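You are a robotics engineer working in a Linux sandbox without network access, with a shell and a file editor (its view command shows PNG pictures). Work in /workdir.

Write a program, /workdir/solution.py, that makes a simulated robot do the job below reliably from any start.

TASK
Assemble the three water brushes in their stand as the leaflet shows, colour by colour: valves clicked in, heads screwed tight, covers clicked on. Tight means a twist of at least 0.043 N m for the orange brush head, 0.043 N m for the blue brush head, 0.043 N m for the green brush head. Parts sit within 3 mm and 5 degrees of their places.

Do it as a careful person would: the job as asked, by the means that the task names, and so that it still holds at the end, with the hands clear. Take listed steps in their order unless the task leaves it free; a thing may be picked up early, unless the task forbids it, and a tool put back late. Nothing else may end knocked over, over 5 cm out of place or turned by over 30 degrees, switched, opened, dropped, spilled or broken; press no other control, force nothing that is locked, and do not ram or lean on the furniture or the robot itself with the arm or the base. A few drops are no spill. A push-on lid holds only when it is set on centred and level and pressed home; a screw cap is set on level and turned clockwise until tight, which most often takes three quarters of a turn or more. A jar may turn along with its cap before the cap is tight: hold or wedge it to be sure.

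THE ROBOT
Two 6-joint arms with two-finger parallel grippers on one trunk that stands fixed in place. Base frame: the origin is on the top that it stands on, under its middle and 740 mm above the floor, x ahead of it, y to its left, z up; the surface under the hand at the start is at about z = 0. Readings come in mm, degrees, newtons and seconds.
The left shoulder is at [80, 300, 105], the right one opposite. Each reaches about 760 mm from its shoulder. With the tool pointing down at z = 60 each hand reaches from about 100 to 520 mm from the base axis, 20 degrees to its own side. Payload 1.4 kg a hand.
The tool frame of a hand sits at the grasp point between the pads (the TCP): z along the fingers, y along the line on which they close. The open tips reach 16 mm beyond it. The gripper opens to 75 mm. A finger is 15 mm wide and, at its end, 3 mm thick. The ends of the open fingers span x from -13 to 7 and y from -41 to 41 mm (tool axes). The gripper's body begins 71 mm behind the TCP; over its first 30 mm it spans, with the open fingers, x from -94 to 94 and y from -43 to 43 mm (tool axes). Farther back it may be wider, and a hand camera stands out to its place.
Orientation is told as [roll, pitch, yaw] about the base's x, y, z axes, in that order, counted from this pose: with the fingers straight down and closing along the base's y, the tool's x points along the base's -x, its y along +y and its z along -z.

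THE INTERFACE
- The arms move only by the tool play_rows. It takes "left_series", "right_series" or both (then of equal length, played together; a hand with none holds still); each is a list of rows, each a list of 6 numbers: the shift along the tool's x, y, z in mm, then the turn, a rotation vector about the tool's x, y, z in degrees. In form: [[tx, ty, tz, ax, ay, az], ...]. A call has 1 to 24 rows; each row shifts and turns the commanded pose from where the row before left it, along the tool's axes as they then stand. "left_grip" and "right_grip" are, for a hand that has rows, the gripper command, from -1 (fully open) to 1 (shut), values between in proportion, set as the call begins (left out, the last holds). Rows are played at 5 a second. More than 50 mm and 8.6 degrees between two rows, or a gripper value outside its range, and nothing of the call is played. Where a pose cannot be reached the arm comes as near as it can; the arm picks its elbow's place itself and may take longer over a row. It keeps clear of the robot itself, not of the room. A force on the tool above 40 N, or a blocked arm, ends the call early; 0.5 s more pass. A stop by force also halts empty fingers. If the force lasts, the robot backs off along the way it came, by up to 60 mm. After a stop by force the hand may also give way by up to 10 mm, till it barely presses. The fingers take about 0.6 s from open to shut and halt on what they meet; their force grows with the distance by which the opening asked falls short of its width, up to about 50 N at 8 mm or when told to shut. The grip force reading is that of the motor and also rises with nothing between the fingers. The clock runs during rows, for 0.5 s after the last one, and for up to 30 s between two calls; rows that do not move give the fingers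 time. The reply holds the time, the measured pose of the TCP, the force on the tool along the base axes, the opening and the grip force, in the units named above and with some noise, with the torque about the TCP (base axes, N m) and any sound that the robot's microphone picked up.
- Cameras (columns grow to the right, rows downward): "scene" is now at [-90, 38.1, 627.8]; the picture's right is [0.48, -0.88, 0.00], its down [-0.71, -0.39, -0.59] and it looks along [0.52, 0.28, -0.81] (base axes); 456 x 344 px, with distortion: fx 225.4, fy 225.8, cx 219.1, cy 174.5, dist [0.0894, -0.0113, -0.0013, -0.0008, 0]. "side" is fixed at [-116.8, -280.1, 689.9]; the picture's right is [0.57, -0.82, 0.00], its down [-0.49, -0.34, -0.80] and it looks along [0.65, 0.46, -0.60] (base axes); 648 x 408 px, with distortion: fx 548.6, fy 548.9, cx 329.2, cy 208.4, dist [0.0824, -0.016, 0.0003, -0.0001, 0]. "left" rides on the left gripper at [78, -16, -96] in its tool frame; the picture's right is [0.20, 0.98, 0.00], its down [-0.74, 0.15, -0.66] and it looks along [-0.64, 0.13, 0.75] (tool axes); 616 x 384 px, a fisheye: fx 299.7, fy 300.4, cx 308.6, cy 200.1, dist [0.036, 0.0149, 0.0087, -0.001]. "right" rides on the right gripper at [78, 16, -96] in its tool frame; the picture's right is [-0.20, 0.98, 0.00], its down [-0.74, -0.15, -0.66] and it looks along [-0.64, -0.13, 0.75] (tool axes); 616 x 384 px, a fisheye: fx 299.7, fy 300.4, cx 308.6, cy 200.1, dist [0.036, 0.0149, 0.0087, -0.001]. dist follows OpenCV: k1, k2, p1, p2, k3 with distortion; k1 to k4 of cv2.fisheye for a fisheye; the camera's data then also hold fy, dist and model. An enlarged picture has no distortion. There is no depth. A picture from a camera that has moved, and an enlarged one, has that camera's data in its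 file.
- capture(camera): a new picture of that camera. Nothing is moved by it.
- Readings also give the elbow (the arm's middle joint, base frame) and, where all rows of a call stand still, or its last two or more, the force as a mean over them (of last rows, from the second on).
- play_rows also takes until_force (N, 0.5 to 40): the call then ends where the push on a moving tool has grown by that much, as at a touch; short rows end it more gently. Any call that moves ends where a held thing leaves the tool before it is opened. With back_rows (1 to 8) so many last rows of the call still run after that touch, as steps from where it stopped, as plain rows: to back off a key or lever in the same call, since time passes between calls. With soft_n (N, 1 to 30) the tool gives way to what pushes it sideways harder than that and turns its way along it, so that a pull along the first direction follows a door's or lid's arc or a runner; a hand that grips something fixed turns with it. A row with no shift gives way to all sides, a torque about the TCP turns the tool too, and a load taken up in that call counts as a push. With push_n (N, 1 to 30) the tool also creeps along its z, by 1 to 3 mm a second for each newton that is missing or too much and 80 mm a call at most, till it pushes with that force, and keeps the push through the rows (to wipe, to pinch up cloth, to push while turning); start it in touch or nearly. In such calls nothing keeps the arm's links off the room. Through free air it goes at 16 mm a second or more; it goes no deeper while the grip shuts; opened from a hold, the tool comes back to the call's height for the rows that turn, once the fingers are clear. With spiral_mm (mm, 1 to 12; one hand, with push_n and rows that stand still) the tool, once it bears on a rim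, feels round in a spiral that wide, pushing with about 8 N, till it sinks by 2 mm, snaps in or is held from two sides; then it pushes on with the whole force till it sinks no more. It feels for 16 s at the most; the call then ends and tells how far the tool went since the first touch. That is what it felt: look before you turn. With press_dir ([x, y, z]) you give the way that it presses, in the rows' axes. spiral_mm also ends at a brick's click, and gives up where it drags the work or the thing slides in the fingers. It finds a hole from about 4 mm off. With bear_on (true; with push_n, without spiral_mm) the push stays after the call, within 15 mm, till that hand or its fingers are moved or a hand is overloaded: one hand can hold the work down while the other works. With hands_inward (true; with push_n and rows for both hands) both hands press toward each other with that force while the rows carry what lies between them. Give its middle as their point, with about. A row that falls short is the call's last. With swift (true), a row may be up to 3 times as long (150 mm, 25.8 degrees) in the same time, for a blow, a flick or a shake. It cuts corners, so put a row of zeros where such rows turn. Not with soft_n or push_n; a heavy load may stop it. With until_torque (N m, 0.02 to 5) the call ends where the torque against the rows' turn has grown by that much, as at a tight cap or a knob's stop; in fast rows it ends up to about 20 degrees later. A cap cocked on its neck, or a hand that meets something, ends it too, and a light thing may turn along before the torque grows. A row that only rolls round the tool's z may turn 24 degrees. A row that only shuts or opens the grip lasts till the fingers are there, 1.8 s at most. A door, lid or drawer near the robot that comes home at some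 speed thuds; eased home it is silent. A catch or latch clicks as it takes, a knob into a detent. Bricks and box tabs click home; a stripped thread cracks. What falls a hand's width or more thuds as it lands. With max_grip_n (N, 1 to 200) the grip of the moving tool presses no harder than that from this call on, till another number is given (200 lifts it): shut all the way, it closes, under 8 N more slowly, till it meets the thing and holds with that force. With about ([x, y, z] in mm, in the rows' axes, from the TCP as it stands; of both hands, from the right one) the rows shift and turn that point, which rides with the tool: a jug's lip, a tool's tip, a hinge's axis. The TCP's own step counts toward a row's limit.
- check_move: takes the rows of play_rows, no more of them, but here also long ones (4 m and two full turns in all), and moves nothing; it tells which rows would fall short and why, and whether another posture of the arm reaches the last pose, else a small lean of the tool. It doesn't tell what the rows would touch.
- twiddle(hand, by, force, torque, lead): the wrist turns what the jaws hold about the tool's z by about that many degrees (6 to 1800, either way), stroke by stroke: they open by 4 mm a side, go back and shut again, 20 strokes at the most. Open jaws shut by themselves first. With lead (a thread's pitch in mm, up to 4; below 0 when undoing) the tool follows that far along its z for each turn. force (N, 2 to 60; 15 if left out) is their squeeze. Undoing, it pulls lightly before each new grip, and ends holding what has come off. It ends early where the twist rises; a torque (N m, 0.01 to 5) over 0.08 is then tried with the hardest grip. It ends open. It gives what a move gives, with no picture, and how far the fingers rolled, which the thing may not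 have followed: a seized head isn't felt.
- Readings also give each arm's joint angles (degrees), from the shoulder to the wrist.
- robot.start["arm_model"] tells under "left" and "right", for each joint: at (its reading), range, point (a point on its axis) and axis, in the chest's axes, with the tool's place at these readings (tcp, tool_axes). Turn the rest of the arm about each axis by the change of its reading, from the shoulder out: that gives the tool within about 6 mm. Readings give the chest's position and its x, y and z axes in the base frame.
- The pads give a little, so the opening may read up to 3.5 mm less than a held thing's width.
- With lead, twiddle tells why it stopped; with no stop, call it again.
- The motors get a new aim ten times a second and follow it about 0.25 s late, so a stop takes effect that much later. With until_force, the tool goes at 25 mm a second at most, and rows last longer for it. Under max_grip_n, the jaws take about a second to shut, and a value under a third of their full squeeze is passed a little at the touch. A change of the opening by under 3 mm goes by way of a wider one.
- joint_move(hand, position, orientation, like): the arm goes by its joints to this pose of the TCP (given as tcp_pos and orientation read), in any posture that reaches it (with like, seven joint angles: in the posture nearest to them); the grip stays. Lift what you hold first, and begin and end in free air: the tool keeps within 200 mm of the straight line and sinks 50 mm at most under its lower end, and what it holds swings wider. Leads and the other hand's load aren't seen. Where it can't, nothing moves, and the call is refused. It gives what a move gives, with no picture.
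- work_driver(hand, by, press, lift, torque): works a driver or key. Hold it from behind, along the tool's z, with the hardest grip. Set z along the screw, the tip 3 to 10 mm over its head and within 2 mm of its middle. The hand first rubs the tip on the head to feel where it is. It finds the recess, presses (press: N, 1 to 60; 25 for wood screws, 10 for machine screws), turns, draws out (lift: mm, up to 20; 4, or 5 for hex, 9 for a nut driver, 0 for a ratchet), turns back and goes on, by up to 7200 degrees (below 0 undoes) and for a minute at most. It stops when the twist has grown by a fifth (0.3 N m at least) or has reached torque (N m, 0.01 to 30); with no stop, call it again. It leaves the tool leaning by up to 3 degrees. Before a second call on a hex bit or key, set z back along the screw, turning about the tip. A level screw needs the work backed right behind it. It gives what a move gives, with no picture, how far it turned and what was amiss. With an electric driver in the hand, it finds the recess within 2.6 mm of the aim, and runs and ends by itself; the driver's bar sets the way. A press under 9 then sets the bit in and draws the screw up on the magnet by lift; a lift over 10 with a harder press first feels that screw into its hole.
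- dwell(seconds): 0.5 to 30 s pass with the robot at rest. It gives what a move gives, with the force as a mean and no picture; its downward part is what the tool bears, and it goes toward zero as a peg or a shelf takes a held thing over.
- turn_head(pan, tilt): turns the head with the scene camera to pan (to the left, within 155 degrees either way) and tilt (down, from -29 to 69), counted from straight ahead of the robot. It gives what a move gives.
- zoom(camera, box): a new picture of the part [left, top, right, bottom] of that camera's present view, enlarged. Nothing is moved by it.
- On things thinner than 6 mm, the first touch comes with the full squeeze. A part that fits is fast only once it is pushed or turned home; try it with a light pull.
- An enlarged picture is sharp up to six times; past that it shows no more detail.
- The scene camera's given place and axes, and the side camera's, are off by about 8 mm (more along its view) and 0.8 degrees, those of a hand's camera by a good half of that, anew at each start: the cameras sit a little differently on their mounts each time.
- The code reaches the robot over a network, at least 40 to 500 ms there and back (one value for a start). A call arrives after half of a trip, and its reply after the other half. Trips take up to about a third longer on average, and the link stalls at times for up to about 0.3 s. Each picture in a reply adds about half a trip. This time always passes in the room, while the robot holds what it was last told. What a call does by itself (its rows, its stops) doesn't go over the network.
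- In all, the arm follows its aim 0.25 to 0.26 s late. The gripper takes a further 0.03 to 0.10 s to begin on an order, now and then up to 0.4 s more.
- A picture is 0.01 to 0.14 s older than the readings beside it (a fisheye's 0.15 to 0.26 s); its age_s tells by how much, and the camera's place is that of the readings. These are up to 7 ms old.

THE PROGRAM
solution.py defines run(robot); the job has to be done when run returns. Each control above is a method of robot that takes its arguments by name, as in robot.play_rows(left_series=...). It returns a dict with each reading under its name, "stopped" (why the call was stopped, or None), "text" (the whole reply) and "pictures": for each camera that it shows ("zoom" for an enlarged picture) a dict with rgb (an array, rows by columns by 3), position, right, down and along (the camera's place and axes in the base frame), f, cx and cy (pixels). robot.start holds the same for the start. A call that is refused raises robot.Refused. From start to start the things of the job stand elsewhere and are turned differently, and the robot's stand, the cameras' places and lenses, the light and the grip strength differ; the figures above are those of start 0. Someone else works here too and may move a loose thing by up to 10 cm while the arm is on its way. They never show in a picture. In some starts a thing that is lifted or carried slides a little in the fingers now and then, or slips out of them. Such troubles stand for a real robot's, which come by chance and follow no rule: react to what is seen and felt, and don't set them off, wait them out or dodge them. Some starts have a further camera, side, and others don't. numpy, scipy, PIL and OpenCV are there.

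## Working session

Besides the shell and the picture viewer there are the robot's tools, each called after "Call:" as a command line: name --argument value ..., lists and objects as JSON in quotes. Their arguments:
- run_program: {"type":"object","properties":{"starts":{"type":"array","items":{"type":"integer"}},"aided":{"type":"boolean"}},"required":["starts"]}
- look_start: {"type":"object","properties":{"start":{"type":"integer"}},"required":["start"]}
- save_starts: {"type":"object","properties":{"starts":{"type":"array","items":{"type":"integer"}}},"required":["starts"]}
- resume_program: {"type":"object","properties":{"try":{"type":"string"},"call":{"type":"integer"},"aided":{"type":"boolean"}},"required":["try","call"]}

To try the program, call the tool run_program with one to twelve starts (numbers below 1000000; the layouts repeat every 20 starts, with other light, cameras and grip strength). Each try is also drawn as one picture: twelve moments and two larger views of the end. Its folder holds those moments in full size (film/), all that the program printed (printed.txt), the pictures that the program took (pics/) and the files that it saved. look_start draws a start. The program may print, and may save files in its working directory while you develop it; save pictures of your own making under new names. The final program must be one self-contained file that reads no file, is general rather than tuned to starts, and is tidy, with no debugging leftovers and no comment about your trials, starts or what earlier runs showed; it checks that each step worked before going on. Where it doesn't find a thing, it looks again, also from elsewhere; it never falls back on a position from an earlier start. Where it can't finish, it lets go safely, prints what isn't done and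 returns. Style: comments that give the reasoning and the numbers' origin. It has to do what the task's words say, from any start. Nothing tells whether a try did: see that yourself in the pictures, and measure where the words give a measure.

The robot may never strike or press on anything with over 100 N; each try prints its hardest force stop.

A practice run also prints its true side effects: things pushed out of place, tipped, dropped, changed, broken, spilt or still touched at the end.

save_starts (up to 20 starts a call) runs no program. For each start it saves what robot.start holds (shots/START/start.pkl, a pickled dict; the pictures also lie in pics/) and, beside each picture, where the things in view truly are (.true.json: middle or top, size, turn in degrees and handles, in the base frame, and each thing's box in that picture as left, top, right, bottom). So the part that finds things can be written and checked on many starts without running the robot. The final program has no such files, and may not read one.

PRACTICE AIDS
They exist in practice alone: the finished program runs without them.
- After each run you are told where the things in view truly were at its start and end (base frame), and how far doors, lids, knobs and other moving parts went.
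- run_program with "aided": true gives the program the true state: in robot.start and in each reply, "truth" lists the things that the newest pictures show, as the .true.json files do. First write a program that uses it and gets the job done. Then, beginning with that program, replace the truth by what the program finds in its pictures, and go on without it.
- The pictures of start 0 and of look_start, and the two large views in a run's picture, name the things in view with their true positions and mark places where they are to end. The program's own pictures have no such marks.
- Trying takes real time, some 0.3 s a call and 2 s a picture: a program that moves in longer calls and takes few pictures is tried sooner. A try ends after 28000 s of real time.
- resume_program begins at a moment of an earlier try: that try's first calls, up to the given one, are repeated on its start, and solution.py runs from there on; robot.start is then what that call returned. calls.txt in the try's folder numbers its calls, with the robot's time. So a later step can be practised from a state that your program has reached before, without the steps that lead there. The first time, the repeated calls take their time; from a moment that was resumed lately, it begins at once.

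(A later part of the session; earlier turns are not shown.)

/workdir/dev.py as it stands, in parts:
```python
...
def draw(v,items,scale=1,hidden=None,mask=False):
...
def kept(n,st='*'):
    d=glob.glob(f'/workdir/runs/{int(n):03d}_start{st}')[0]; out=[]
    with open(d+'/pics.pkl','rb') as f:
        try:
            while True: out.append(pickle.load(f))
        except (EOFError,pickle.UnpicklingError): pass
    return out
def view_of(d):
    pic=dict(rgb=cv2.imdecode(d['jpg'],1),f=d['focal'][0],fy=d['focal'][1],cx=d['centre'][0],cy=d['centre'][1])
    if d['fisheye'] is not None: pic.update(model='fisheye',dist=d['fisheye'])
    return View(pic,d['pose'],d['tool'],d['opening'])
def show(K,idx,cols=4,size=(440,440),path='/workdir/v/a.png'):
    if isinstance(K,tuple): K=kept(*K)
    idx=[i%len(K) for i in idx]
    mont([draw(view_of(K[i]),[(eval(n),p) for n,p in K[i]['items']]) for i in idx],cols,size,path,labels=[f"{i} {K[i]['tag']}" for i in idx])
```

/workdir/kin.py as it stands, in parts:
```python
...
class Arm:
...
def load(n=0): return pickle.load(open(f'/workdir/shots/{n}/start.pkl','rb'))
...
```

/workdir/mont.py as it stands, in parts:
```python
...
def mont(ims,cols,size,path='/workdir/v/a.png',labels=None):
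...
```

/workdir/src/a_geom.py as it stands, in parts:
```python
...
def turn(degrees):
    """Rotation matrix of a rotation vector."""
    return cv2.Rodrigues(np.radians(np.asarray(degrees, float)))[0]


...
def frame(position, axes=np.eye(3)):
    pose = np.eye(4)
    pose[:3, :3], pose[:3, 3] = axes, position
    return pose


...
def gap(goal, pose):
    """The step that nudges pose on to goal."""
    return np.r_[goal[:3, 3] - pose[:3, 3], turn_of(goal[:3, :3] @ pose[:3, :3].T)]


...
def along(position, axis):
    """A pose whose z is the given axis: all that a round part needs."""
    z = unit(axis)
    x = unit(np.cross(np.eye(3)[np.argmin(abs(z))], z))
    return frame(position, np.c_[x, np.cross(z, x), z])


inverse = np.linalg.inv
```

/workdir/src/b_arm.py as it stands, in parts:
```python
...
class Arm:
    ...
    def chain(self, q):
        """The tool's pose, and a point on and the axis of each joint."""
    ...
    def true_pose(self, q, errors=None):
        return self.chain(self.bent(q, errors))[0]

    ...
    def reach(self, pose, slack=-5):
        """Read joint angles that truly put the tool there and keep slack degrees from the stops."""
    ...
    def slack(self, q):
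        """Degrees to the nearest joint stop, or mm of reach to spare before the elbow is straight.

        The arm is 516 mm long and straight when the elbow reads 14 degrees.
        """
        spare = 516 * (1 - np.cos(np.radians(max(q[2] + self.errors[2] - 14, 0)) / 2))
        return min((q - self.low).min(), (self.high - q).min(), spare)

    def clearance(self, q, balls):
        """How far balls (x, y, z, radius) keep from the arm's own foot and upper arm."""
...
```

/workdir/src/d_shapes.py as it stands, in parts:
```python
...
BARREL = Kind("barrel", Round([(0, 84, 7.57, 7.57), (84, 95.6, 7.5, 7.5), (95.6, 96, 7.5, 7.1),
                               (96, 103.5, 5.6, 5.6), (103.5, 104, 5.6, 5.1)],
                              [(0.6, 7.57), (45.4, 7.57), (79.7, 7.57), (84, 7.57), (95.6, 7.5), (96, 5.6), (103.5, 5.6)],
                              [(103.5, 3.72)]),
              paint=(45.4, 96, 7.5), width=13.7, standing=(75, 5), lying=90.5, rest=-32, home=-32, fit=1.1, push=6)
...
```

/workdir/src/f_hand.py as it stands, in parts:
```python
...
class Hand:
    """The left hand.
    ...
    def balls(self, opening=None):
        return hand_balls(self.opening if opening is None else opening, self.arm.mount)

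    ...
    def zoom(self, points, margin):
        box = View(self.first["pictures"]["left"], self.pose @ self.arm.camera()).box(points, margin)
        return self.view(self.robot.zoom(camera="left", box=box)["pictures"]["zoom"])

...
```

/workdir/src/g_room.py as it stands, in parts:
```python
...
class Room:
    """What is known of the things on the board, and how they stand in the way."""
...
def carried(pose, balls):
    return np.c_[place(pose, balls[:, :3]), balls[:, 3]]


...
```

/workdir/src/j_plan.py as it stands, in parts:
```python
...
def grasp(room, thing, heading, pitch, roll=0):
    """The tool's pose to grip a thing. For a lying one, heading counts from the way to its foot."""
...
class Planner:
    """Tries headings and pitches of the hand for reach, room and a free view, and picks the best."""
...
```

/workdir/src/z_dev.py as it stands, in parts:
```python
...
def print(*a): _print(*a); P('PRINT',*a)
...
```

```bash
cd /workdir && cat > t18.py <<'E'
from dev import *
for st in range(2,10):
    c=pickle.load(open(f'runs/047_start{st}/ckpt.pkl','rb')); c=c[list(c)[0]]
    arm=Arm.__new__(Arm); arm.__dict__.update(c['arm'])
    K=kept(47,st)
    d=[k for k in K if k['tag'].startswith('see_loose')][1]
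    q=d['q']; print(st,arm.errors[:8],'stand',c['stand'][:3,3],'q',q.round(0),'corr-read at barrel',gap(arm.true_pose(q),arm.chain(q)[0]))
    q=arm.zero; print('      at start',gap(arm.true_pose(q),arm.chain(q)[0]))
E
python t18.py
```

```text
2 [-0.   -0.26 -0.26  0.95 -0.75  2.05  0.02  0.11] stand [480.3  176.28  48.  ] q [ 6. 56. 47. 38. 95.  3.] corr-read at barrel [-5.04 -3.25 -4.21 -1.75  1.34  1.1 ]
      at start [-5.1  -3.72  0.51 -0.7   1.15  2.07]
3 [-0.   -0.39 -0.27  0.88 -0.45 -1.38  0.03  0.12] stand [479.69 178.99  47.68] q [  8.  55.  49.  34.  80. -11.] corr-read at barrel [-4.81  0.38 -5.46  0.71  1.06 -1.32]
      at start [-5.09 -0.22  0.07 -0.48  1.12 -1.37]
4 [-0.   -0.43 -0.36 -1.08  1.81  0.97  0.02  0.11] stand [490.3  183.81  46.99] q [ 17.  61.  41.  36. 101.  12.] corr-read at barrel [ 3.71  3.54  2.08  0.33 -1.21  1.93]
      at start [ 3.63  4.48 -0.33  1.81 -1.11  0.95]
5 [-0.   -0.18 -0.35 -0.28  0.35 -1.78  0.03  0.16] stand [484.61 181.4   44.8 ] q [ 5. 56. 46. 38. 93.  6.] corr-read at barrel [-1.55  2.52 -5.56  1.45  0.54 -1.16]
      at start [-0.77  2.39 -2.3   0.31  0.26 -1.79]
6 [-0.   -0.39 -0.4   1.59  0.78 -1.14  0.01  0.13] stand [478.64 182.56  49.25] q [ 14.  61.  36.  43. 111.  27.] corr-read at barrel [-6.71  4.75 -2.88  1.76  1.78 -0.37]
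      at start [-7.68  3.18  2.05  0.75  1.56 -1.16]
7 [-0.   -0.37 -0.24  2.4   1.41  3.14  0.03  0.14] stand [475.61 183.47  47.72] q [ 18.  60.  40.  37. 101.  11.] corr-read at barrel [-9.46  4.85 -9.4  -0.21  2.62  3.23]
      at start [-11.86   1.77   1.15   1.55   2.74   3.08]
8 [-0.   -0.24 -0.11 -1.51  3.19  0.1   0.02  0.16] stand [490.91 188.79  43.61] q [ 4. 59. 41. 41. 90.  4.] corr-read at barrel [ 3.2   8.99 -2.82  2.39 -0.79  2.07]
      at start [ 3.6   9.17 -3.23  3.19 -0.9   0.06]
9 [-0.   -0.52 -0.26 -4.97  1.19  6.9   0.02  0.12] stand [505.71 177.97  45.49] q [  7.  58.  41.  39.  76. -20.] corr-read at barrel [14.27 -3.28 10.4  -4.15 -2.6   5.65]
      at start [19.84 -1.98 -2.89  1.02 -4.98  6.93]
```

```bash
cd /workdir && cat > t19.py <<'E'
from dev import *
import types,sys
def world(run,st,key=None):
    c=pickle.load(open(f'runs/{run:03d}_start{st}/ckpt.pkl','rb')); c=c[key or list(c)[0]]
    arm=Arm.__new__(Arm); arm.__dict__.update(c['arm'])
    hand=Hand.__new__(Hand); hand.__dict__.update(c['hand']); hand.arm=arm
    room=Room(); room.stand=c['stand']; room.holes=c['holes']
    for (col,k),t in room.things.items(): t.__dict__.update(c['things'][col,k.name])
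    return hand,room,Planner(hand,room)
if __name__=='__main__':
  for st in (3,9):
    hand,room,pl=world(47,st); arm=hand.arm
    t=room.things['orange',BARREL]
    t.pose=along(room.stand[:3,3]+[289,9,-27],[-1,0,0])
    print('start',st,t.pose[:3,3])
    for roll in (0,180):
      for askew in (0,):
        print('roll',roll,'askew',askew)
        for phi in (-40,-30,-20,-10,0,10,20,30,40):
            row=[]
            for pitch in range(36,100,6):
                pose=grasp(room,t,askew,pitch,roll)
                pose=t.pose@frame([0,0,0],turn([0,0,phi]))@inverse(t.pose)@pose
                q=arm.reach(pose,-30)
                if q is None: row.append('    -    '); continue
                placed=carried(pose,hand.balls(26))
                row.append('%4.0f/%4.0f'%(arm.slack(q),room.clearance(placed,[t],-50)))
            print('%4d'%phi,' '.join(row))
        print('    ',' '.join('%9d'%p for p in range(36,100,6)))
E
python t19.py
```

```text
start 3 [768.69 187.99  20.68]
roll 0 askew 0
 -40   46/ -26   29/ -26    3/ -17     -         -         -         -         -         -         -         -    
 -30   54/ -27   33/ -26    7/ -19     -         -         -         -         -         -         -         -    
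 -20   61/ -26   39/ -26   14/ -18     -         -         -         -         -         -         -         -    
 -10   69/ -27   45/ -27   20/ -15     -         -         -         -         -         -         -         -    
   0   72/ -27   52/ -27   27/ -14    3/   0     -         -         -         -         -         -         -    
  10   73/ -26   59/ -26   35/ -12   10/   1     -         -         -         -         -         -         -    
  20   74/ -24   66/ -25   42/ -12   17/   1     -         -         -         -         -         -         -    
  30   73/ -24   71/ -23   49/ -12   25/   0     -         -         -         -         -         -         -    
  40   68/ -23   64/ -22   56/ -12   32/  -1    7/  12     -         -         -         -         -         -    
            36        42        48        54        60        66        72        78        84        90        96
roll 180 askew 0
 -40     -         -         -         -         -         -         -         -         -         -         -    
 -30     -         -         -         -         -         -         -         -         -         -         -    
 -20     -         -         -         -         -         -         -         -         -         -         -    
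 -10     -         -         -         -         -         -         -         -         -         -         -    
   0     -         -         -         -         -         -         -         -         -         -         -    
  10     -         -         -         -         -         -         -         -         -         -         -    
  20     -         -         -         -         -         -         -         -         -         -         -    
  30     -         -         -         -         -         -         -         -         -         -         -    
  40  -22/ -36  -24/ -30  -27/ -22     -         -         -         -         -         -         -         -    
            36        42        48        54        60        66        72        78        84        90        96
start 9 [794.71 186.97  18.49]
roll 0 askew 0
 -40   31/ -26    7/ -26     -         -         -         -         -         -         -         -         -    
 -30   35/ -26   11/ -26     -         -         -         -         -         -         -         -         -    
 -20   40/ -27   16/ -26     -         -         -         -         -         -         -         -         -    
 -10   45/ -26   22/ -26     -         -         -         -         -         -         -         -         -    
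   0   51/ -27   28/ -27    4/ -13     -         -         -         -         -         -         -         -    
  10   57/ -25   35/ -26   11/ -12     -         -         -         -         -         -         -         -    
  20   63/ -24   41/ -24   18/ -11     -         -         -         -         -         -         -         -    
  30   67/ -23   48/ -23   25/ -11    1/   1     -         -         -         -         -         -         -    
  40   66/ -23   54/ -22   32/ -12    8/  -1     -         -         -         -         -         -         -    
            36        42        48        54        60        66        72        78        84        90        96
roll 180 askew 0
 -40     -         -         -         -         -         -         -         -         -         -         -    
 -30     -         -         -         -         -         -         -         -         -         -         -    
 -20     -         -         -         -         -         -         -         -         -         -         -    
 -10     -         -         -         -         -         -         -         -         -         -         -    
   0     -         -         -         -         -         -         -         -         -         -         -    
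  10     -         -         -         -         -         -         -         -         -         -         -    
  20     -         -         -         -         -         -         -         -         -         -         -    
  30     -         -         -         -         -         -         -         -         -         -         -    
  40     -         -         -         -         -         -         -         -         -         -         -    
            36        42        48        54        60        66        72        78        84        90        96
```

```bash
cd /workdir && cat > t20.py <<'E'
from t19 import *
for st in (7,3,4,9):
    hand,room,pl=world(47,st); arm=hand.arm
    t=room.things['orange',BARREL]
    t.pose=along(room.stand[:3,3]+[288,9,-27],[-1,0,0])
    print('start',st,t.pose[:3,3])
    balls=hand.balls(26)
    for phi in (-30,-15,0,15,30):
        row=[]
        for askew in range(-24,25,4):
            best=(-99,0)
            for pitch in range(40,64,2):
                pose=grasp(room,t,askew,pitch,0)
                pose=t.pose@frame([0,0,0],turn([0,0,phi]))@inverse(t.pose)@pose
                q=arm.reach(pose,-30)
                if q is None: continue
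                best=max(best,(min(arm.slack(q),room.clearance(carried(pose,balls),[t],-50)),pitch))
            row.append('%4.0f@%2d'%best)
        print('%4d'%phi,' '.join(row))
    print('    ',' '.join('%7d'%p for p in range(-24,25,4)))
E
python t20.py; grep -A32 "CHECKPOINT orange_barrel" runs/047_start6/log.txt | cut -c1-150 | tail -22
```

```text
start 7 [763.61 192.47  20.72]
 -30    4@40    1@50   -4@50   -9@50  -13@50  -11@50  -16@50   -8@50    1@50   -3@48    1@48    7@46   11@44
 -15    9@40    3@52    0@52   -2@52   -5@52   -7@52   -7@52  -10@52   -1@52    7@50    7@48   10@46   14@40
   0   12@44    5@54    3@54    3@54    1@56    1@56    1@54    1@54    1@54    2@48   11@48   17@46   20@44
  15   17@52   11@56    5@56    6@56    4@58    4@56    6@56    9@56    7@56    9@54    9@52   15@46   23@46
  30   11@50   13@52   12@58    8@58   10@58    6@58    8@58   11@58   14@56   14@54   19@54   20@52   21@48
         -24     -20     -16     -12      -8      -4       0       4       8      12      16      20      24
start 3 [767.69 187.99  20.68]
 -30    6@42   -2@40   -8@48   -9@50  -14@50  -12@50  -19@48  -11@48   -3@48   -3@48   -2@46    4@44    9@42
 -15   10@40    1@40   -0@52   -3@52   -5@52   -8@52   -8@52  -12@50   -3@50    5@48    6@48    8@46   14@42
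   0   13@46    4@42    2@54    2@54    0@54    0@54    0@54    0@54   -4@52    1@48   10@48   16@46   19@44
  15   16@52   10@54    6@56    5@56    3@56    3@56    6@56    5@56    6@54    8@54    8@52   14@46   22@46
  30   10@50   12@52   10@56    9@58   10@58    7@58    8@58    9@56   13@56   14@54   15@52   18@52   20@48
         -24     -20     -16     -12      -8      -4       0       4       8      12      16      20      24
start 4 [778.3  192.81  19.99]
 -30    4@42   -2@40   -8@48  -13@48  -18@48  -16@48  -18@48  -10@48   -4@46   -7@46   -1@46    4@44    8@40
 -15    9@40   -1@42   -4@50   -7@50   -9@50  -12@50  -12@50  -11@50   -3@48    3@46    3@46    8@44   14@40
   0   12@44    3@42   -2@52   -2@52   -4@52   -4@52   -4@52   -4@52   -7@44    2@48    9@46   14@44   18@42
  15   17@50    8@52    1@54    1@54   -1@54   -1@54    2@54    4@54    2@52    5@52    7@44   15@46   21@42
  30   11@50   14@52    9@56    4@56    6@56    2@56    5@56    6@56   10@54   11@52   13@52   16@50   21@46
         -24     -20     -16     -12      -8      -4       0       4       8      12      16      20      24
start 9 [793.71 186.97  18.49]
 -30    5@40   -2@40   -9@40  -18@40  -23@44  -20@40  -23@44  -15@44   -8@44  -14@42   -6@42   -0@40  -99@ 0
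 -15    9@40   -0@40   -8@40  -16@46  -18@46  -18@46  -21@46  -14@46   -6@44   -2@44   -2@42    5@40    3@40
   0   12@44    3@42   -6@40  -11@48  -11@48  -13@48  -13@48  -13@48   -7@44    1@46    8@44    9@42   10@40
  15   14@48    8@50   -0@52   -3@52   -2@52   -5@52   -7@50   -5@50   -2@50    0@50    7@44   12@42   18@40
  30   11@50   12@50    6@52    1@54    2@54   -2@54    1@54    2@52    6@52    7@50    8@48   12@46   20@42
         -24     -20     -16     -12      -8      -4       0       4       8      12      16      20      24
pic 21 see_loose
   fit see_loose BARREL.shape 0.82 at [767.2 193.   25.2] axis [-1.   -0.01 -0.  ] moved [-0.4 -0.1  0.5]
   . 54 148.3  [663.6 188.7  34.5] lead [ 2. -1.  5.] F [-0.3, -0.3, 0.9] g 29.4 
pic 22 see_loose
   fit see_loose BARREL.shape 0.81 at [766.9 193.7  25.4] axis [-1.   -0.01 -0.  ] moved [-0.2  0.7  0.2]
   . 56 151.2  [665.1 188.8  38.2] lead [ 1. -1.  1.] F [-2.7, 0.5, 0.0] g 14.3 
   . 57 152.8  [667.9 187.8  70.1] lead [-0. -0. -4.] F [8.2, -2.3, 0.9] g 14.3 
   . 58 153.8  [666.6 187.6  68.4] lead [ 1. -0. -2.] F [-0.7, -0.1, -0.8] g 13.6 
   . 59 155.1  [668.3 187.7  85. ] lead [ 1. -1.  2.] F [1.7, -0.6, 0.0] g 13.6 
pic 23 pick
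   fit see_held BARREL.shape 0.92 at [768.1 210.   84.8] axis [-0.97 -0.21 -0.14] moved [-2.   9.8  8.8]
   hold [-72.  -11.7  72.3] ang 53.4 SLIP 13.3 mm 8.3 deg
   . 61 161.3  [580.  194.9 128.5] lead [ 0. -0.  6.] F [1.0, -0.4, 1.1] g 13.6 
   . 62 166.2  [535.1 171.2 170.6] lead [ 1. -1.  5.] F [1.3, -0.9, 0.8] g 13.6 
>> see_miss orange barrel 
pic 24 see_miss
   fit see_held BARREL.shape 0.97 at [544.9 181.4  69. ] axis [-0.01  0.01  1.  ] moved [ 0.7 -0.4  0.6]
   hold [-71.6 -10.8  72.1] ang 53.2 
   fit see_base STAND 0.81 at [478.8 182.6  50.6] axis [ 0. -0.  1.] moved [0.2 0.  1.3]
<< see_miss [ 1.13 -1.31 18.4 ]
   . 64 170.2  [534.7 171.8 162.3] lead [ 2. -1. -3.] F [-0.3, 0.0, 0.1] g 13.6 
   . 65 173.9  [533.9 171.6 154.8] lead [ 1. -1. -2.] F [0.6, 1.1, 0.1] g 13.6 
```

```bash
cd /workdir && python -c "
from dev import *
K3=kept(47,3);K9=kept(47,9)
show([K3[22],K3[23],K3[27],K3[28],K9[23],K9[25],K9[26],K9[27]],range(8),4,(440,440))"
```

```text
(no output)
```

View /workdir/v/a.png

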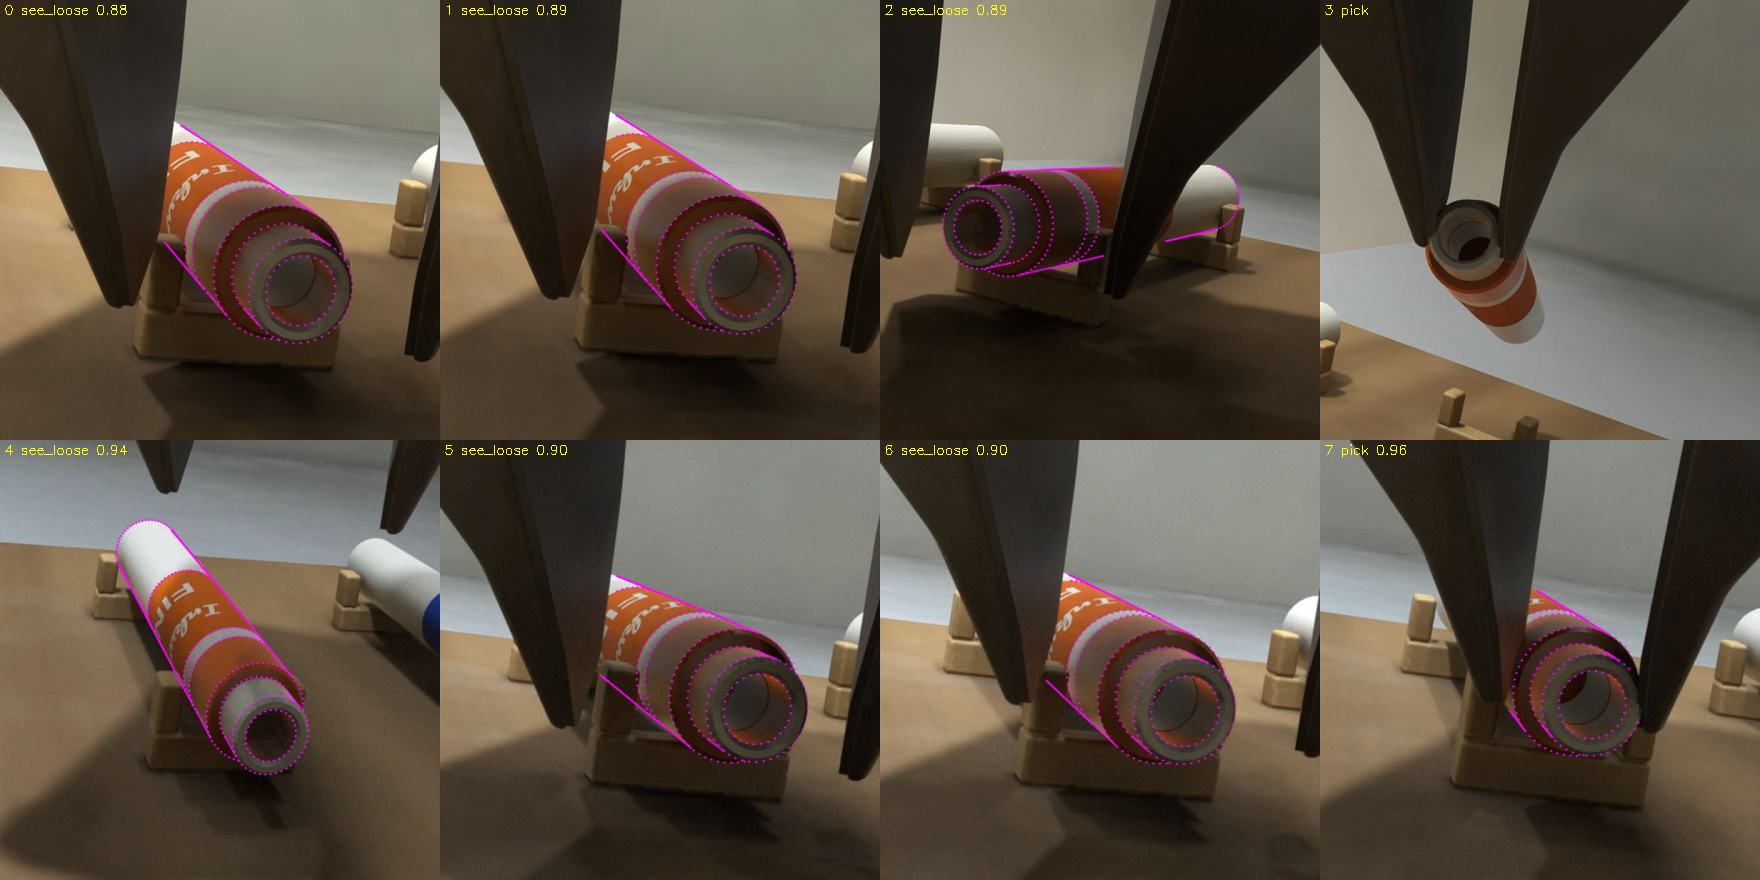

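```bash
cd /workdir && awk '/CHECKPOINT blue_valve/{f=1} f' runs/047_start4/log.txt | cut -c1-170 | head -40
```

```text
CHECKPOINT blue_valve 159 t 425.7 cpu 30 real 433
>> pick blue valve
>> picking blue valve
<< picking [-9.64 60.    0.  ]
   . 160 428.8  [485.4 190.7 144.2] lead [-2. -1.  4.] F [1.0, -0.4, 0.3] g 24.7 
   . 161 434.6  [369.5 206.4  95.4] lead [-3. -1. -0.] F [2.0, -0.1, 1.9] g 24.7 
   . 162 437.9  [332.1 252.4  66.1] lead [-0. -0.  1.] F [0.4, -0.1, -0.4] g 24.7 
pic 50 see_loose
   fit see_loose VALVE.shape 0.85 at [342.  253.3   6.1] axis [-0. -0.  1.] moved [3.6 0.5 0.1]
   . 164 442.1  [336.6 252.6  55.2] lead [-1. -0. -1.] F [-0.4, -0.1, 1.1] g 24.7 
   . 165 445.9  [337.5 253.2  52.2] lead [-1.  0. -2.] F [-1.2, 0.6, 0.8] g 24.7 
pic 51 see_loose
   fit see_loose VALVE.shape 0.69 at [342.4 253.5   6.3] axis [-0.01 -0.    1.  ] moved [0.5 0.3 0.1]
   . 167 450.0  [338.  254.1  40.9] lead [-1. -0. -1.] F [0.0, -0.5, 0.2] g 24.7 
pic 52 see_loose
   fit see_loose VALVE.shape 0.52 at [342.1 254.5   6.8] axis [-0.01 -0.01  1.  ] moved [-0.3  1.   0.6]
PRINT blue valve: it is not seen where it was
>> back_off blue valve 
   . 169 451.7  [338.  254.1  40.9] lead [-2. -0. -1.] F [-0.4, -1.0, -0.3] g 24.7 
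   . 170 452.9  [338.  254.1  40.9] lead [-2. -0. -1.] F [-1.0, 0.4, 0.0] g 24.7 
   . 171 455.2  [337.3 254.2  93.2] lead [-1. -0.  3.] F [0.2, 0.1, -0.1] g 24.7 
   . 172 456.5  [337.4 254.5  93.2] lead [-1. -1.  3.] F [0.3, -0.5, -0.4] g 74.7 
   . 173 462.5  [282.2 276.9 170. ] lead [-2. -1.  0.] F [1.9, -0.3, 0.7] g 74.7 
   . 174 466.9  [267.1 309.4 209.3] lead [-2. -2. -1.] F [-0.2, 0.4, 0.1] g 74.7 
pic 53 go_and_see
pic 54 find_parts
   fit recognise HEADS['orange'] 0.85 at [274.7 253.1   6.6] axis [ 0.01 -0.    1.  ] moved [ 0.3 -0.2 -1.6]
   fit recognise VALVE.shape 0.90 at [340.1 253.8   6.5] axis [ 0. -0.  1.] moved [ 1.1 -0.7 -1.6]
>> pick blue valve
>> picking blue valve
<< picking [-9.39 60.    0.  ]
   . 177 471.2  [267.2 309.5 210.1] lead [-2. -2. -2.] F [0.1, -0.9, 0.5] g 24.3 
   . 178 476.9  [297.5 273.  115.6] lead [-1. -0. -2.] F [1.5, 0.7, 0.8] g 24.3 
   . 179 480.8  [336.3 254.1  66.1] lead [-2.  0. -2.] F [-0.4, 0.5, 0.2] g 24.3 
pic 55 see_loose
   fit see_loose VALVE.shape 0.92 at [341.7 253.2   6.2] axis [-0. -0.  1.] moved [ 1.6 -0.5 -0.3]
   . 181 484.9  [337.3 253.9  52.7] lead [-1. -0. -2.] F [-0.2, 0.5, 0.3] g 24.3 
pic 56 see_loose
   fit see_loose VALVE.shape 0.70 at [341.8 253.3   6.2] axis [-0.01 -0.    1.  ] moved [0.1 0.1 0.1]
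   . 183 489.0  [337.8 253.9  41.1] lead [-2. -0. -1.] F [0.1, -0.6, 0.5] g 24.3 
```

```bash
cd /workdir && python -c "
from dev import *
K=kept(47,4)
mont([draw(view_of(K[i]),[(eval(n),p) for n,p in K[i]['items']] if k else []) for k in (0,1) for i in (50,51,52,56)],4,(420,420),'/workdir/v/a.png')"
```

```text
(no output)
```

View /workdir/v/a.png

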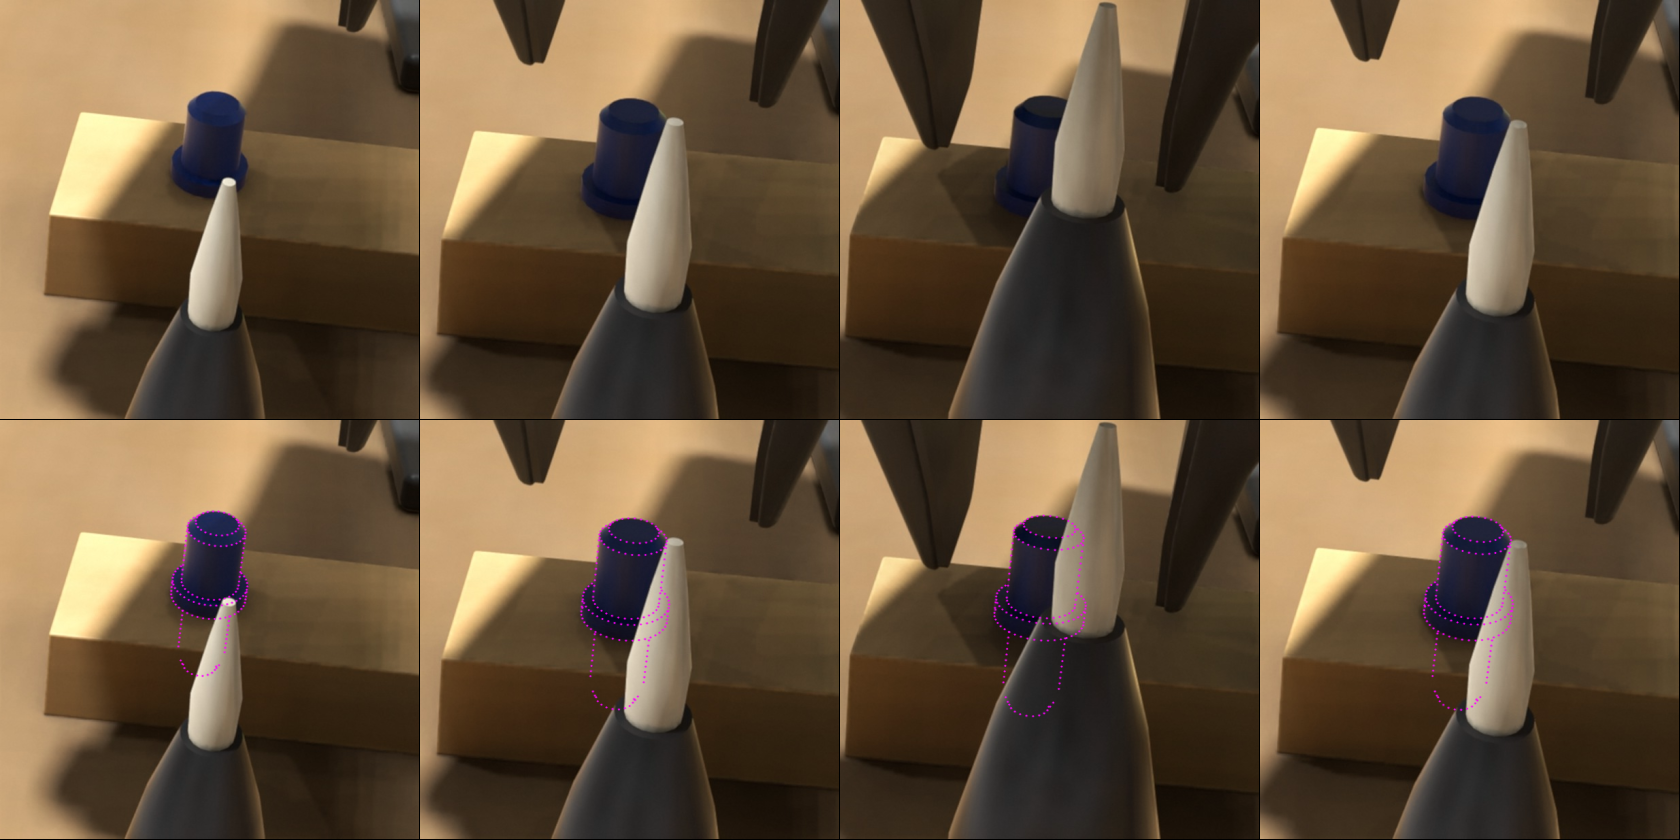

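```bash
cd /workdir && grep -h TRIAL runs/047_*/log.txt | grep -v " 0 hops" | sort -k2,3 | cut -c7-200; grep -h TRIAL runs/047_*/log.txt | grep " 0 hops" | grep -v barrel | cut -c7-200; grep -h "crack" runs/04*/log.txt | head
```

```text
barrel circle 1 hops 1 miss [ 0.2 -0.9  3.1] [ 0.3 -0.6  1. ] [-0.1 -0.6  0.3] [ -0.6  -1.1 -12.6] t 17
barrel circle 1 hops 1 miss [ 0.4 -0.4  3.4] [ 0.3 -0.7  1.4] [-0.2 -0.2  0.5] [-0.2  0.  -4.2] t 17
barrel circle 1 hops 1 miss [-0.7  0.1  4.9] [ 0.1 -0.3  0.2] [-0.4  0.3 -2.4] [-0.2  0.5 -6.9] t 17
barrel circle 1 hops 3 miss [0.4 0.9 2.5] [ 0.1 -0.5  1.2] [-1.1  0.1 -0. ] [-1.7  1.1 -4.9] t 34
barrel circle 1 hops 4 miss [-0.7 -0.3  4.7] [-1.1 -1.   0.5] [ 0.1  0.7 -1. ] [ 0.3  0.4 -7.2] t 39
barrel circle 1 hops 4 miss [0.7 0.8 3.7] [-0.2 -0.5 -0.3] [-1.1 -0.1 -2.5] [-0.8  1.4 -7.5] t 46
barrel circle 1 hops 4 miss [1.5 1.1 5.1] [-0.5 -0.2  0.7] [-1.3  0.  -2.8] [-1.   1.2 -6.8] t 35
barrel cone 1 hops 1 miss [-0.3 -0.   1.9] [-0.3  0.   0.6] [ 0.2  0.9 -1.5] [ 0.6  2.6 -4.7] t 17
barrel cone 1 hops 1 miss [-0.4 -0.9  4.1] [ 1.  -0.5  1.8] [-0.1  1.  -2.1] [ 0.2  2.8 -4.7] t 17
barrel cone 1 hops 2 miss [-0.1 -1.   5.2] [-0.6 -0.9  1. ] [-0.6 -0.7  0.9] [ 0.5  2.5 -6.6] t 26
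barrel cone 1 hops 2 miss [0.6 0.7 3.2] [-0.2 -0.2  0.2] [-1.2  0.2 -1.5] [-0.6  2.4 -6.5] t 28
barrel cone 1 hops 4 miss [-0.2  0.8  3.5] [-0.2  0.3  1.7] [-1.3  0.5 -2.1] [-1.2  1.6 -6.5] t 42
barrel line 1 hops 1 miss [-0.  -0.3  5.5] [ 0.  -0.9  1. ] [-0.1 -0.7  0.9] [-0.   1.7 -7.7] t 17
barrel line 1 hops 1 miss [-0.1  0.1  2.8] [ 0.2 -0.1 -1. ] [ 0.5  1.6 -2.9] [ 0.5  1.4 -4.5] t 18
barrel line 1 hops 1 miss [-0.5  0.7  3.4] [ 0.9 -1.3  0.7] [ 0.9 -0.6  0.7] [-0.   1.3 -4.6] t 18
barrel line 1 hops 2 miss [ 0.2 -0.8  4.6] [-0.1 -0.2  0.7] [-0.2  1.  -1.1] [-0.5  0.8 -6.1] t 25
barrel line 1 hops 2 miss [-0.4  0.7  3. ] [0.7 0.1 0.2] [-0.4  0.5 -1.6] [-0.6  1.7 -5.3] t 28
barrel line 1 hops 3 miss [ 0.4 -0.5  2.1] [ 0.3 -0.4  1.7] [-0.6  0.7 -0.1] [-1.4  1.7 -5.3] t 34
barrel line 1 hops 3 miss [-0.9  0.1  3.4] [0.  0.2 0.2] [ 0.   0.5 -0.9] [ 0.5  1.5 -6.8] t 31
barrel line 1 hops 3 miss [0.1 0.3 2.2] [-0.2  0.2 -1.1] [-0.2  0.4 -2.4] [ 0.1  1.5 -7. ] t 34
barrel line 3 hops 1 miss [0.2 0.6 4.5] [ 1.4 -0.4  1.8] [ 1.5 -1.   1.8] [ 2.3 -2.3  1.8] [ 4.  -2.6  1.8] [-1.2  1.8 -8.2] t 28
barrel star 1 hops 1 miss [-0.5 -0.5  4.6] [-0.2 -1.5  1.8] [ 0.2 -0.5  0.7] [-0.4  1.2 -5.6] t 18
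barrel star 1 hops 1 miss [-1.  -0.3  2.6] [-0.2 -1.   0.9] [-0.1 -0.4  0.8] [-0.1  1.1 -5.3] t 17
barrel star 1 hops 2 miss [-0.7 -0.1  2.2] [ 0.1 -1.2  0.7] [-0.6  0.5 -1.6] [-0.6  1.4 -6.2] t 22
barrel star 1 hops 2 miss [-0.7 -0.1  4.6] [-0.7 -0.4  0.1] [ 0.2  0.3 -2.8] [ 0.3  1.7 -4.8] t 22
barrel star 1 hops 2 miss [-0.7 -0.4  3. ] [-0.5 -0.6  1. ] [-0.2 -0.2  0.7] [-0.1  1.5 -5.5] t 21
barrel star 1 hops 2 miss [0.5 0.7 4.1] [-0.  -0.8  0.3] [-1.  -0.2 -2.6] [-1.2  0.3 -6.2] t 24
barrel star 1 hops 3 miss [0.6 0.5 4.4] [ 0.3 -0.9 -0.2] [ 0.4  0.5 -1.9] [ 0.6  1.9 -6.1] t 31
barrel star 1 hops 4 miss [2.3 0.6 3.3] [-0.5  0.1 -0.2] [-1.5  0.6 -2.1] [-1.4  1.1 -5.8] t 42
barrel star 2 hops 4 miss [1.1 1.  5.9] [ 1.7 -0.7  1.9] [ 1.9 -1.3  1.9] [ 2.7 -2.9  2.1] [-1.1  1.2 -7.1] t 48
head circle None hops 1 miss [-1.3  0.2  2.6] [-1.5  0.2 86. ] [-1.2 -0.1 86.4] [-0.1 -1.  86. ] [ 2.2 -1.7 86.3] [ 3.9 -1.9 86.2] t 29
head circle None hops 1 miss [0.4 0.  0.5] [-1.4 -0.1 82.3] [-1.4 -0.  82.6] [-1.1  0.1 82.5] [-1.1  0.1 82.6] [-0.4 -0.4 82.4] t 29
head circle None hops 4 miss [ 1.5 -0.4 -0.2] [ 2.3 -0.9 83. ] [ 3.2 -1.  83.1] [ 5.7 -1.8 82.8] [ 7.8 -2.5 82.6] [ 9.6 -3.1 82.6] t 54
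head cone None hops 1 miss [ 1.4 -0.3  0.4] [-1.3  1.2 83.4] [-1.1  1.  83.6] [ 0.3  1.7 84. ] [ 2.5  0.4 84.1] [ 5.1 -0.4 84.2] t 29
head cone None hops 1 miss [-0.5  0.   1.6] [-1.1 -0.4 79.9] [-1.7 -0.7 80.2] [-0.4 -1.1 80.2] [ 0.2 -1.6 80.5] [ 0.7 -0.7 80.3] t 29
head line None hops 1 miss [ 0.9 -0.1 -0. ] [-1.   0.  83.6] [-1.3 -0.2 83.9] [ 0.   0.8 84.1] [ 1.  -0.6 83.9] [ 1.8 -1.1 84.1] t 29
head line None hops 1 miss [-0.7 -0.   1.9] [-0.7 -0.9 77.2] [-1.2 -0.7 77.5] [-1.1 -1.3 77.6] [-0.4 -0.5 77.8] [ 0.6 -1.2 77.7] t 29
head line None hops 4 miss [ 0.9 -0.3  8.7] [ 7.  -3.5 92. ] [ 8.2 -4.5 92.3] [13.7 -6.  92.3] [16.3 -7.1 92.2] [18.3 -7.7 92.4] t 54
head star None hops 1 miss [ 1.3 -0.1 -0.6] [-0.2  0.2 83.1] [-1.1  0.4 83.4] [ 0.3 -0.7 83.3] [ 4.2 -3.6 83.5] [ 9.3 -7.4 83.5] t 29
head star None hops 4 miss [ 3.1 -0.8  8.3] [ 4.5 -2.  86.7] [ 5.3 -1.8 85.7] [ 8.7 -4.1 85.2] [12.1 -5.3 85.2] [13.6 -7.1 85.4] t 54
valve circle 2 hops 3 miss [ 0.2 -0.   3.5] [-0.2  0.2 70.8] [-2.1  0.4 69.7] [-2.4 -0.  69.6] [-3.4  0.9 69.2] t 40
valve circle 2 hops 3 miss [ 0.8 -0.4  4.5] [ 1.  -0.1 71.4] [ 0.4  0.  71.2] [-0.9  0.1 71.2] [ 0.1  0.8 67.9] t 39
valve cone 1 hops 2 miss [-0.5  0.3  3.4] [ 0.8 -0.1 70.7] [-0.   0.7 70.3] [-0.5  1.1 67.4] t 22
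valve cone 1 hops 4 miss [0.5 0.4 5.1] [ 0.1 -0.4 71.2] [-0.9 -1.1 70.9] [ 0.1  0.4 65.9] t 43
valve cone 3 hops 4 miss [-1.2 -0.3  3.7] [ 0.3 -0.7 71.1] [-0.8 -0.5 70.6] [-0.6 -0.6 70.6] [-0.5 -0.1 70.5] [-0.8  1.  67.5] t 49
valve cone None hops 2 miss [-0.3 -0.4  3.8] [ 0.  -0.4 71.2] [-2.3  0.9 69.6] [-2.2 -0.2 69.7] [-2.2  0.1 69.9] [-2.   0.6 70.4] t 37
valve force 2 hops 1 miss [0.4 0.3 3.6] [-0.2 -0.7 70.1] [-3.3  0.8 70. ] [-3.1 -0.2 69.7] [-3.8 -0.1 69.5] t 15
valve force 2 hops 2 miss [-0.  -0.7  4.3] [ 0.8 -0.4 70.5] [ 0.5 -0.6 70.6] [-0.2  0.5 70.7] [-1.1  2.4 65.5] t 23
valve line 2 hops 3 miss [0.3 0.3 5.9] [ 1.1 -0.4 70.3] [ 0.8 -0.1 70.4] [ 1.4  0.2 70.6] [ 1.9  0.1 66.6] t 36
valve line 3 hops 2 miss [-0.6 -0.5  3.3] [-0.3  0.1 71.7] [-1.1  0.9 70.7] [ 0.5 -1.3 70.9] [ 0.8 -0.4 70.8] [ 0.2  0.7 68.2] t 36
valve line None hops 1 miss [-0.8  0.1  5.3] [-0.3 -0.4 72.2] [-2.5 -0.5 69.9] [-1.  -1.3 69.9] [-0.6 -2.  70.1] [-0.1 -1.6 70.3] t 29
valve star 1 hops 1 miss [-0.2  0.4  3.7] [ 0.8 -0.1 70.4] [-0.8  0.5 69.6] [-0.5 -0.1 67.7] t 18
valve star 1 hops 1 miss [-0.4 -0.4  3.3] [ 0.5 -0.1 70.2] [-1.5  0.8 70.1] [-1.7 -1.2 67.2] t 14
valve line 0 hops 3 miss [-0.3 -0.  -2.6] [ 0.5  0.2 69.5] [-2.1  1.3 67.4] t 24
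valve star 0 hops 2 miss [ 0.9 -0.2  2.2] [ 1.6 -0.9 70. ] [ 1.2 -0.1 69.1] t 21
valve circle 0 hops 2 miss [ 0.6 -0.1  5.9] [ 2.6 -1.7 73.3] [ 2.3 -1.8 69.4] t 17
head circle 0 hops 1 miss [-0.1  1.3  3.1] [ 1.  -0.3 72.6] [ 1.2 -0.1 69.4] t 13
head cone 0 hops 1 miss [ 0.9 -0.3  0.4] [ 1.2 -1.  74.5] [ 1.6 -0.7 70. ] t 12
head cone 0 hops 4 miss [-21.7   6.4 -11.8] [-13.1   2.1  68.2] [-12.8   1.9  65.6] t 38
valve line 0 hops 2 miss [-0.6 -0.6  3.7] [ 0.8 -0.3 71.1] [-0.1  1.8 68.4] t 21
```

```bash
cd /workdir && awk '/>> screw/{f=1} f' runs/043_start0/log.txt | grep -v "^pic\|fit\|>> foot\|<< foot" | cut -c1-200 | sed -n '1,8p;38,72p'
```

```text
>> screw blue head
   . 1413 3661.3  [476.9 182.3 137.3] lead [-11. -32. -34.] F [0.4, -0.2, 0.1] g 15.2 
   . 1414 3662.6  [477.6 181.6 136.6] lead [-11. -32. -33.] F [0.9, -0.1, 0.4] g 30.4 
   . 1415 3664.2  [477.9 180.7 160.8] lead [-12. -31. -34.] F [-1.1, 1.1, 0.0] g 30.4 
>> turning blue head 20.0
<< turning [ 55.    54.13 -85.87]
   . 1416 3666.2  [478.  180.6 160.9] lead [-12. -31. -35.] F [-0.3, 0.7, -0.7] g 30.4 
   . 1417 3672.4  [472.5 170.7 215.1] lead [-11. -32. -37.] F [1.6, 0.2, 2.3] g 30.4 
   . 1444 3738.5  [482.3 189.4 136. ] lead [-11. -30. -32.] F [-0.4, -0.1, -0.2] g 15.6 
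   . 1445 3739.9  [482.6 189.4 136.1] lead [-11. -30. -33.] F [1.1, -0.2, 0.1] g 30.4 
   . 1446 3745.0  [479.9 176.3 139.8] lead [-13. -32. -36.] F [-3.6, 1.5, -2.1] g 30.4 
>> see_gap blue head
<< see_gap 2.05
REL blue -131.0 barrel -117.0 0 [115.0, 177.0]
   . 1449 3749.8  [479.4 175.6 135.3] lead [-12. -31. -33.] F [0.6, 0.1, -0.8] g 30.4 
   . 1450 3751.1  [479.8 175.8 135.4] lead [-13. -31. -33.] F [0.5, -0.5, 0.2] g 15.6 
   . 1451 3753.0  [478.9 174.7 133.5] lead [-23. -34. -58.] F [0.5, 0.0, 8.2] g 15.6 
   . 1452 3758.1  [481.6 190.1 132.8] lead [-18. -21. -57.] F [-1.9, -0.9, 5.4] g 15.6 
   . 1453 3760.0  [482.6 189.8 135.8] lead [-11. -30. -33.] F [-1.0, -0.7, 0.3] g 15.6 
   . 1454 3761.3  [482.8 190.5 135.4] lead [-11. -31. -33.] F [0.6, -0.6, -0.3] g 30.4 
   . 1455 3766.5  [479.9 176.3 138.5] lead [-13. -32. -36.] F [-0.7, 0.5, -0.3] g 30.4 
>> see_gap blue head
<< see_gap 1.43
REL blue 100.0 barrel -131.0 0 [114.0, 176.0]
   . 1458 3771.3  [479.5 174.9 134.9] lead [-13. -31. -33.] F [1.1, -0.8, 0.1] g 30.4 
   . 1459 3772.6  [478.9 175.2 134.1] lead [-12. -31. -32.] F [1.5, -1.0, 0.9] g 15.6 
   . 1460 3774.5  [478.6 173.8 132.1] lead [-24. -34. -58.] F [0.6, 0.1, 6.1] g 15.6 
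   . 1461 3779.6  [481.8 189.8 131.4] lead [-18. -21. -57.] F [-2.0, -1.8, 5.4] g 15.6 
   . 1462 3781.6  [483.  189.2 133.5] lead [-12. -30. -31.] F [1.2, 0.2, -0.1] g 15.6 
   . 1463 3782.9  [483.2 189.2 133.5] lead [-12. -30. -31.] F [0.3, -0.9, -0.5] g 30.4 
   . 1464 3788.2  [480.2 175.8 137.9] lead [-13. -32. -36.] F [-5.7, 2.1, -3.1] g 30.4 
>> see_gap blue head
<< see_gap 0.48
REL blue -27.0 barrel -144.0 0 [114.0, 176.0]
   . 1467 3792.9  [480.3 174.8 134.4] lead [-13. -31. -33.] F [0.7, -1.4, 1.4] g 30.4 
   . 1468 3796.8  [477.9 175.9 134.3] lead [-13. -31. -33.] F [1.2, -0.4, 0.9] g 30.4 
   . 1469 3798.1  [478.  175.5 133.8] lead [-13. -31. -33.] F [0.4, 0.5, -0.1] g 15.6 
   . 1470 3800.0  [476.  173.6 129.4] lead [-44. -38. -94.] F [0.4, 0.0, 17.3] g 15.2 
   . 1471 3805.1  [480.8 191.3 128.5] lead [-34.  -7. -92.] F [-1.9, -0.6, 16.9] g 15.2 
   . 1472 3807.0  [481.8 190.  134.4] lead [-13. -30. -33.] F [5.3, -0.4, 1.9] g 15.2 
   . 1473 3808.4  [482.6 189.6 135.9] lead [-13. -30. -35.] F [-0.2, -0.2, -0.3] g 30.4 
   . 1474 3813.5  [478.  175.3 137.3] lead [-13. -31. -36.] F [-5.1, 2.9, -2.0] g 30.4 
>> see_gap blue head
```

```bash
cd /workdir && cat > solution.py <<'E'
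import numpy as np
def run(robot):
    def go(rows,n,tag):
        a=robot.play_rows(left_series=[[0]*6]*3)
        for _ in range(n): b=robot.play_rows(left_series=rows)
        b=robot.play_rows(left_series=[[0]*6]*3)
        print(tag,np.round(np.subtract(b['left_tcp_pos'],a['left_tcp_pos']),1),np.round(np.subtract(b['left_orientation'],a['left_orientation']),1))
    go([[0,0,-10,0,0,0]]*3,1,'up 30')
    go([[0,0.04,0,0,0,0]]*24,12,'y 0.04 x288 = 11.5')
    go([[0,0.14,0,0,0,0]]*24,6,'y 0.14 x144 = 20.2')
    go([[0,0,0,0,0,0.04]]*24,12,'rz 0.04 x288 = 11.5')
E
ls start0/pics pics 2>/dev/null | head -20; ls v | head -40
```

```text
pics:

start0/pics:
000_left.json
000_left.png
000_right.json
000_right.png
000_scene.json
000_scene.png
000_side.json
000_side.png
a.png
all_left.png
all_scene.png
all_side.png
b.png
```

Call:
run_program --starts '[1]'

```text
start 1: the program ran to its end; ended at 185 s after 39 calls; force stops 0; side effects: none; picture: runs/048_start1/film.png
truly, at the start (base frame, mm): orange brush barrel middle [721.0, 189.0, 22.0], turned 90.0 degrees; blue brush barrel middle [721.0, 129.0, 22.0], turned 90.0 degrees; green brush barrel middle [721.0, 249.0, 22.0], turned 90.0 degrees; orange brush valve middle [335.0, 130.0, 22.0], turned 180.0 degrees; orange brush head middle [270.0, 250.0, 39.0], turned 180.0 degrees; orange bristle cover middle [205.0, 190.0, 33.0], turned 180.0 degrees; blue brush valve middle [335.0, 250.0, 22.0], turned 180.0 degrees; blue brush head middle [270.0, 190.0, 40.0], turned 180.0 degrees; blue bristle cover middle [205.0, 130.0, 33.0], turned 180.0 degrees; green brush valve middle [335.0, 190.0, 22.0], turned 180.0 degrees; green brush head middle [270.0, 130.0, 42.0], turned 180.0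 degrees; green bristle cover middle [205.0, 250.0, 33.0], turned 180.0 degrees; water brush stand middle [485.0, 180.0, 29.0], turned 180.0 degrees; brush project board middle [485.0, 160.0, 12.0], turned 180.0 degrees; water brush leaflet middle [531.0, -145.0, 133.0], turned -177.0 degrees
truly, at the end (base frame, mm): orange brush barrel middle [721.0, 189.0, 22.0], turned 90.0 degrees; blue brush barrel middle [721.0, 129.0, 22.0], turned 90.0 degrees; green brush barrel middle [721.0, 249.0, 22.0], turned 90.0 degrees; orange brush valve middle [335.0, 130.0, 22.0], turned 180.0 degrees; orange brush head middle [270.0, 250.0, 39.0], turned 180.0 degrees; orange bristle cover middle [205.0, 190.0, 33.0], turned 180.0 degrees; blue brush valve middle [335.0, 250.0, 22.0], turned 180.0 degrees; blue brush head middle [270.0, 190.0, 40.0], turned 180.0 degrees; blue bristle cover middle [205.0, 130.0, 33.0], turned 180.0 degrees; green brush valve middle [335.0, 190.0, 22.0], turned 180.0 degrees; green brush head middle [270.0, 130.0, 42.0], turned 180.0 degrees; green bristle cover middle [205.0, 250.0, 33.0], turned 180.0 degrees; water brush stand middle [485.0, 180.0, 29.0], turned 180.0 degrees; water brush leaflet middle [531.0, -145.0, 133.0], turned -177.0 degrees; brush project board middle [485.0, 160.0, 12.0], turned 180.0 degrees
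up 30 [ 1.4  0.5 31.2] [-0.1 -0.4  0. ]
y 0.04 x288 = 11.5 [0.2 0.3 0. ] [0.  0.  0.1]
y 0.14 x144 = 20.2 [-1.5 12.6 -1.2] [0.1 0.3 0.1]
rz 0.04 x288 = 11.5 [-0.1  1.3 -1.4] [ -0.2   0.3 -11.5]
```

```bash
cd /workdir && cat > solution.py <<'E'
import numpy as np,cv2
def run(robot):
    robot.turn_head(pan=-8,tilt=38)
    p=robot.zoom(camera='scene',box=[160,110,300,240])['pictures']['zoom']['rgb']
    cv2.imwrite('leaf.png',p[:,:,::-1])
E
```

```text
(no output)
```

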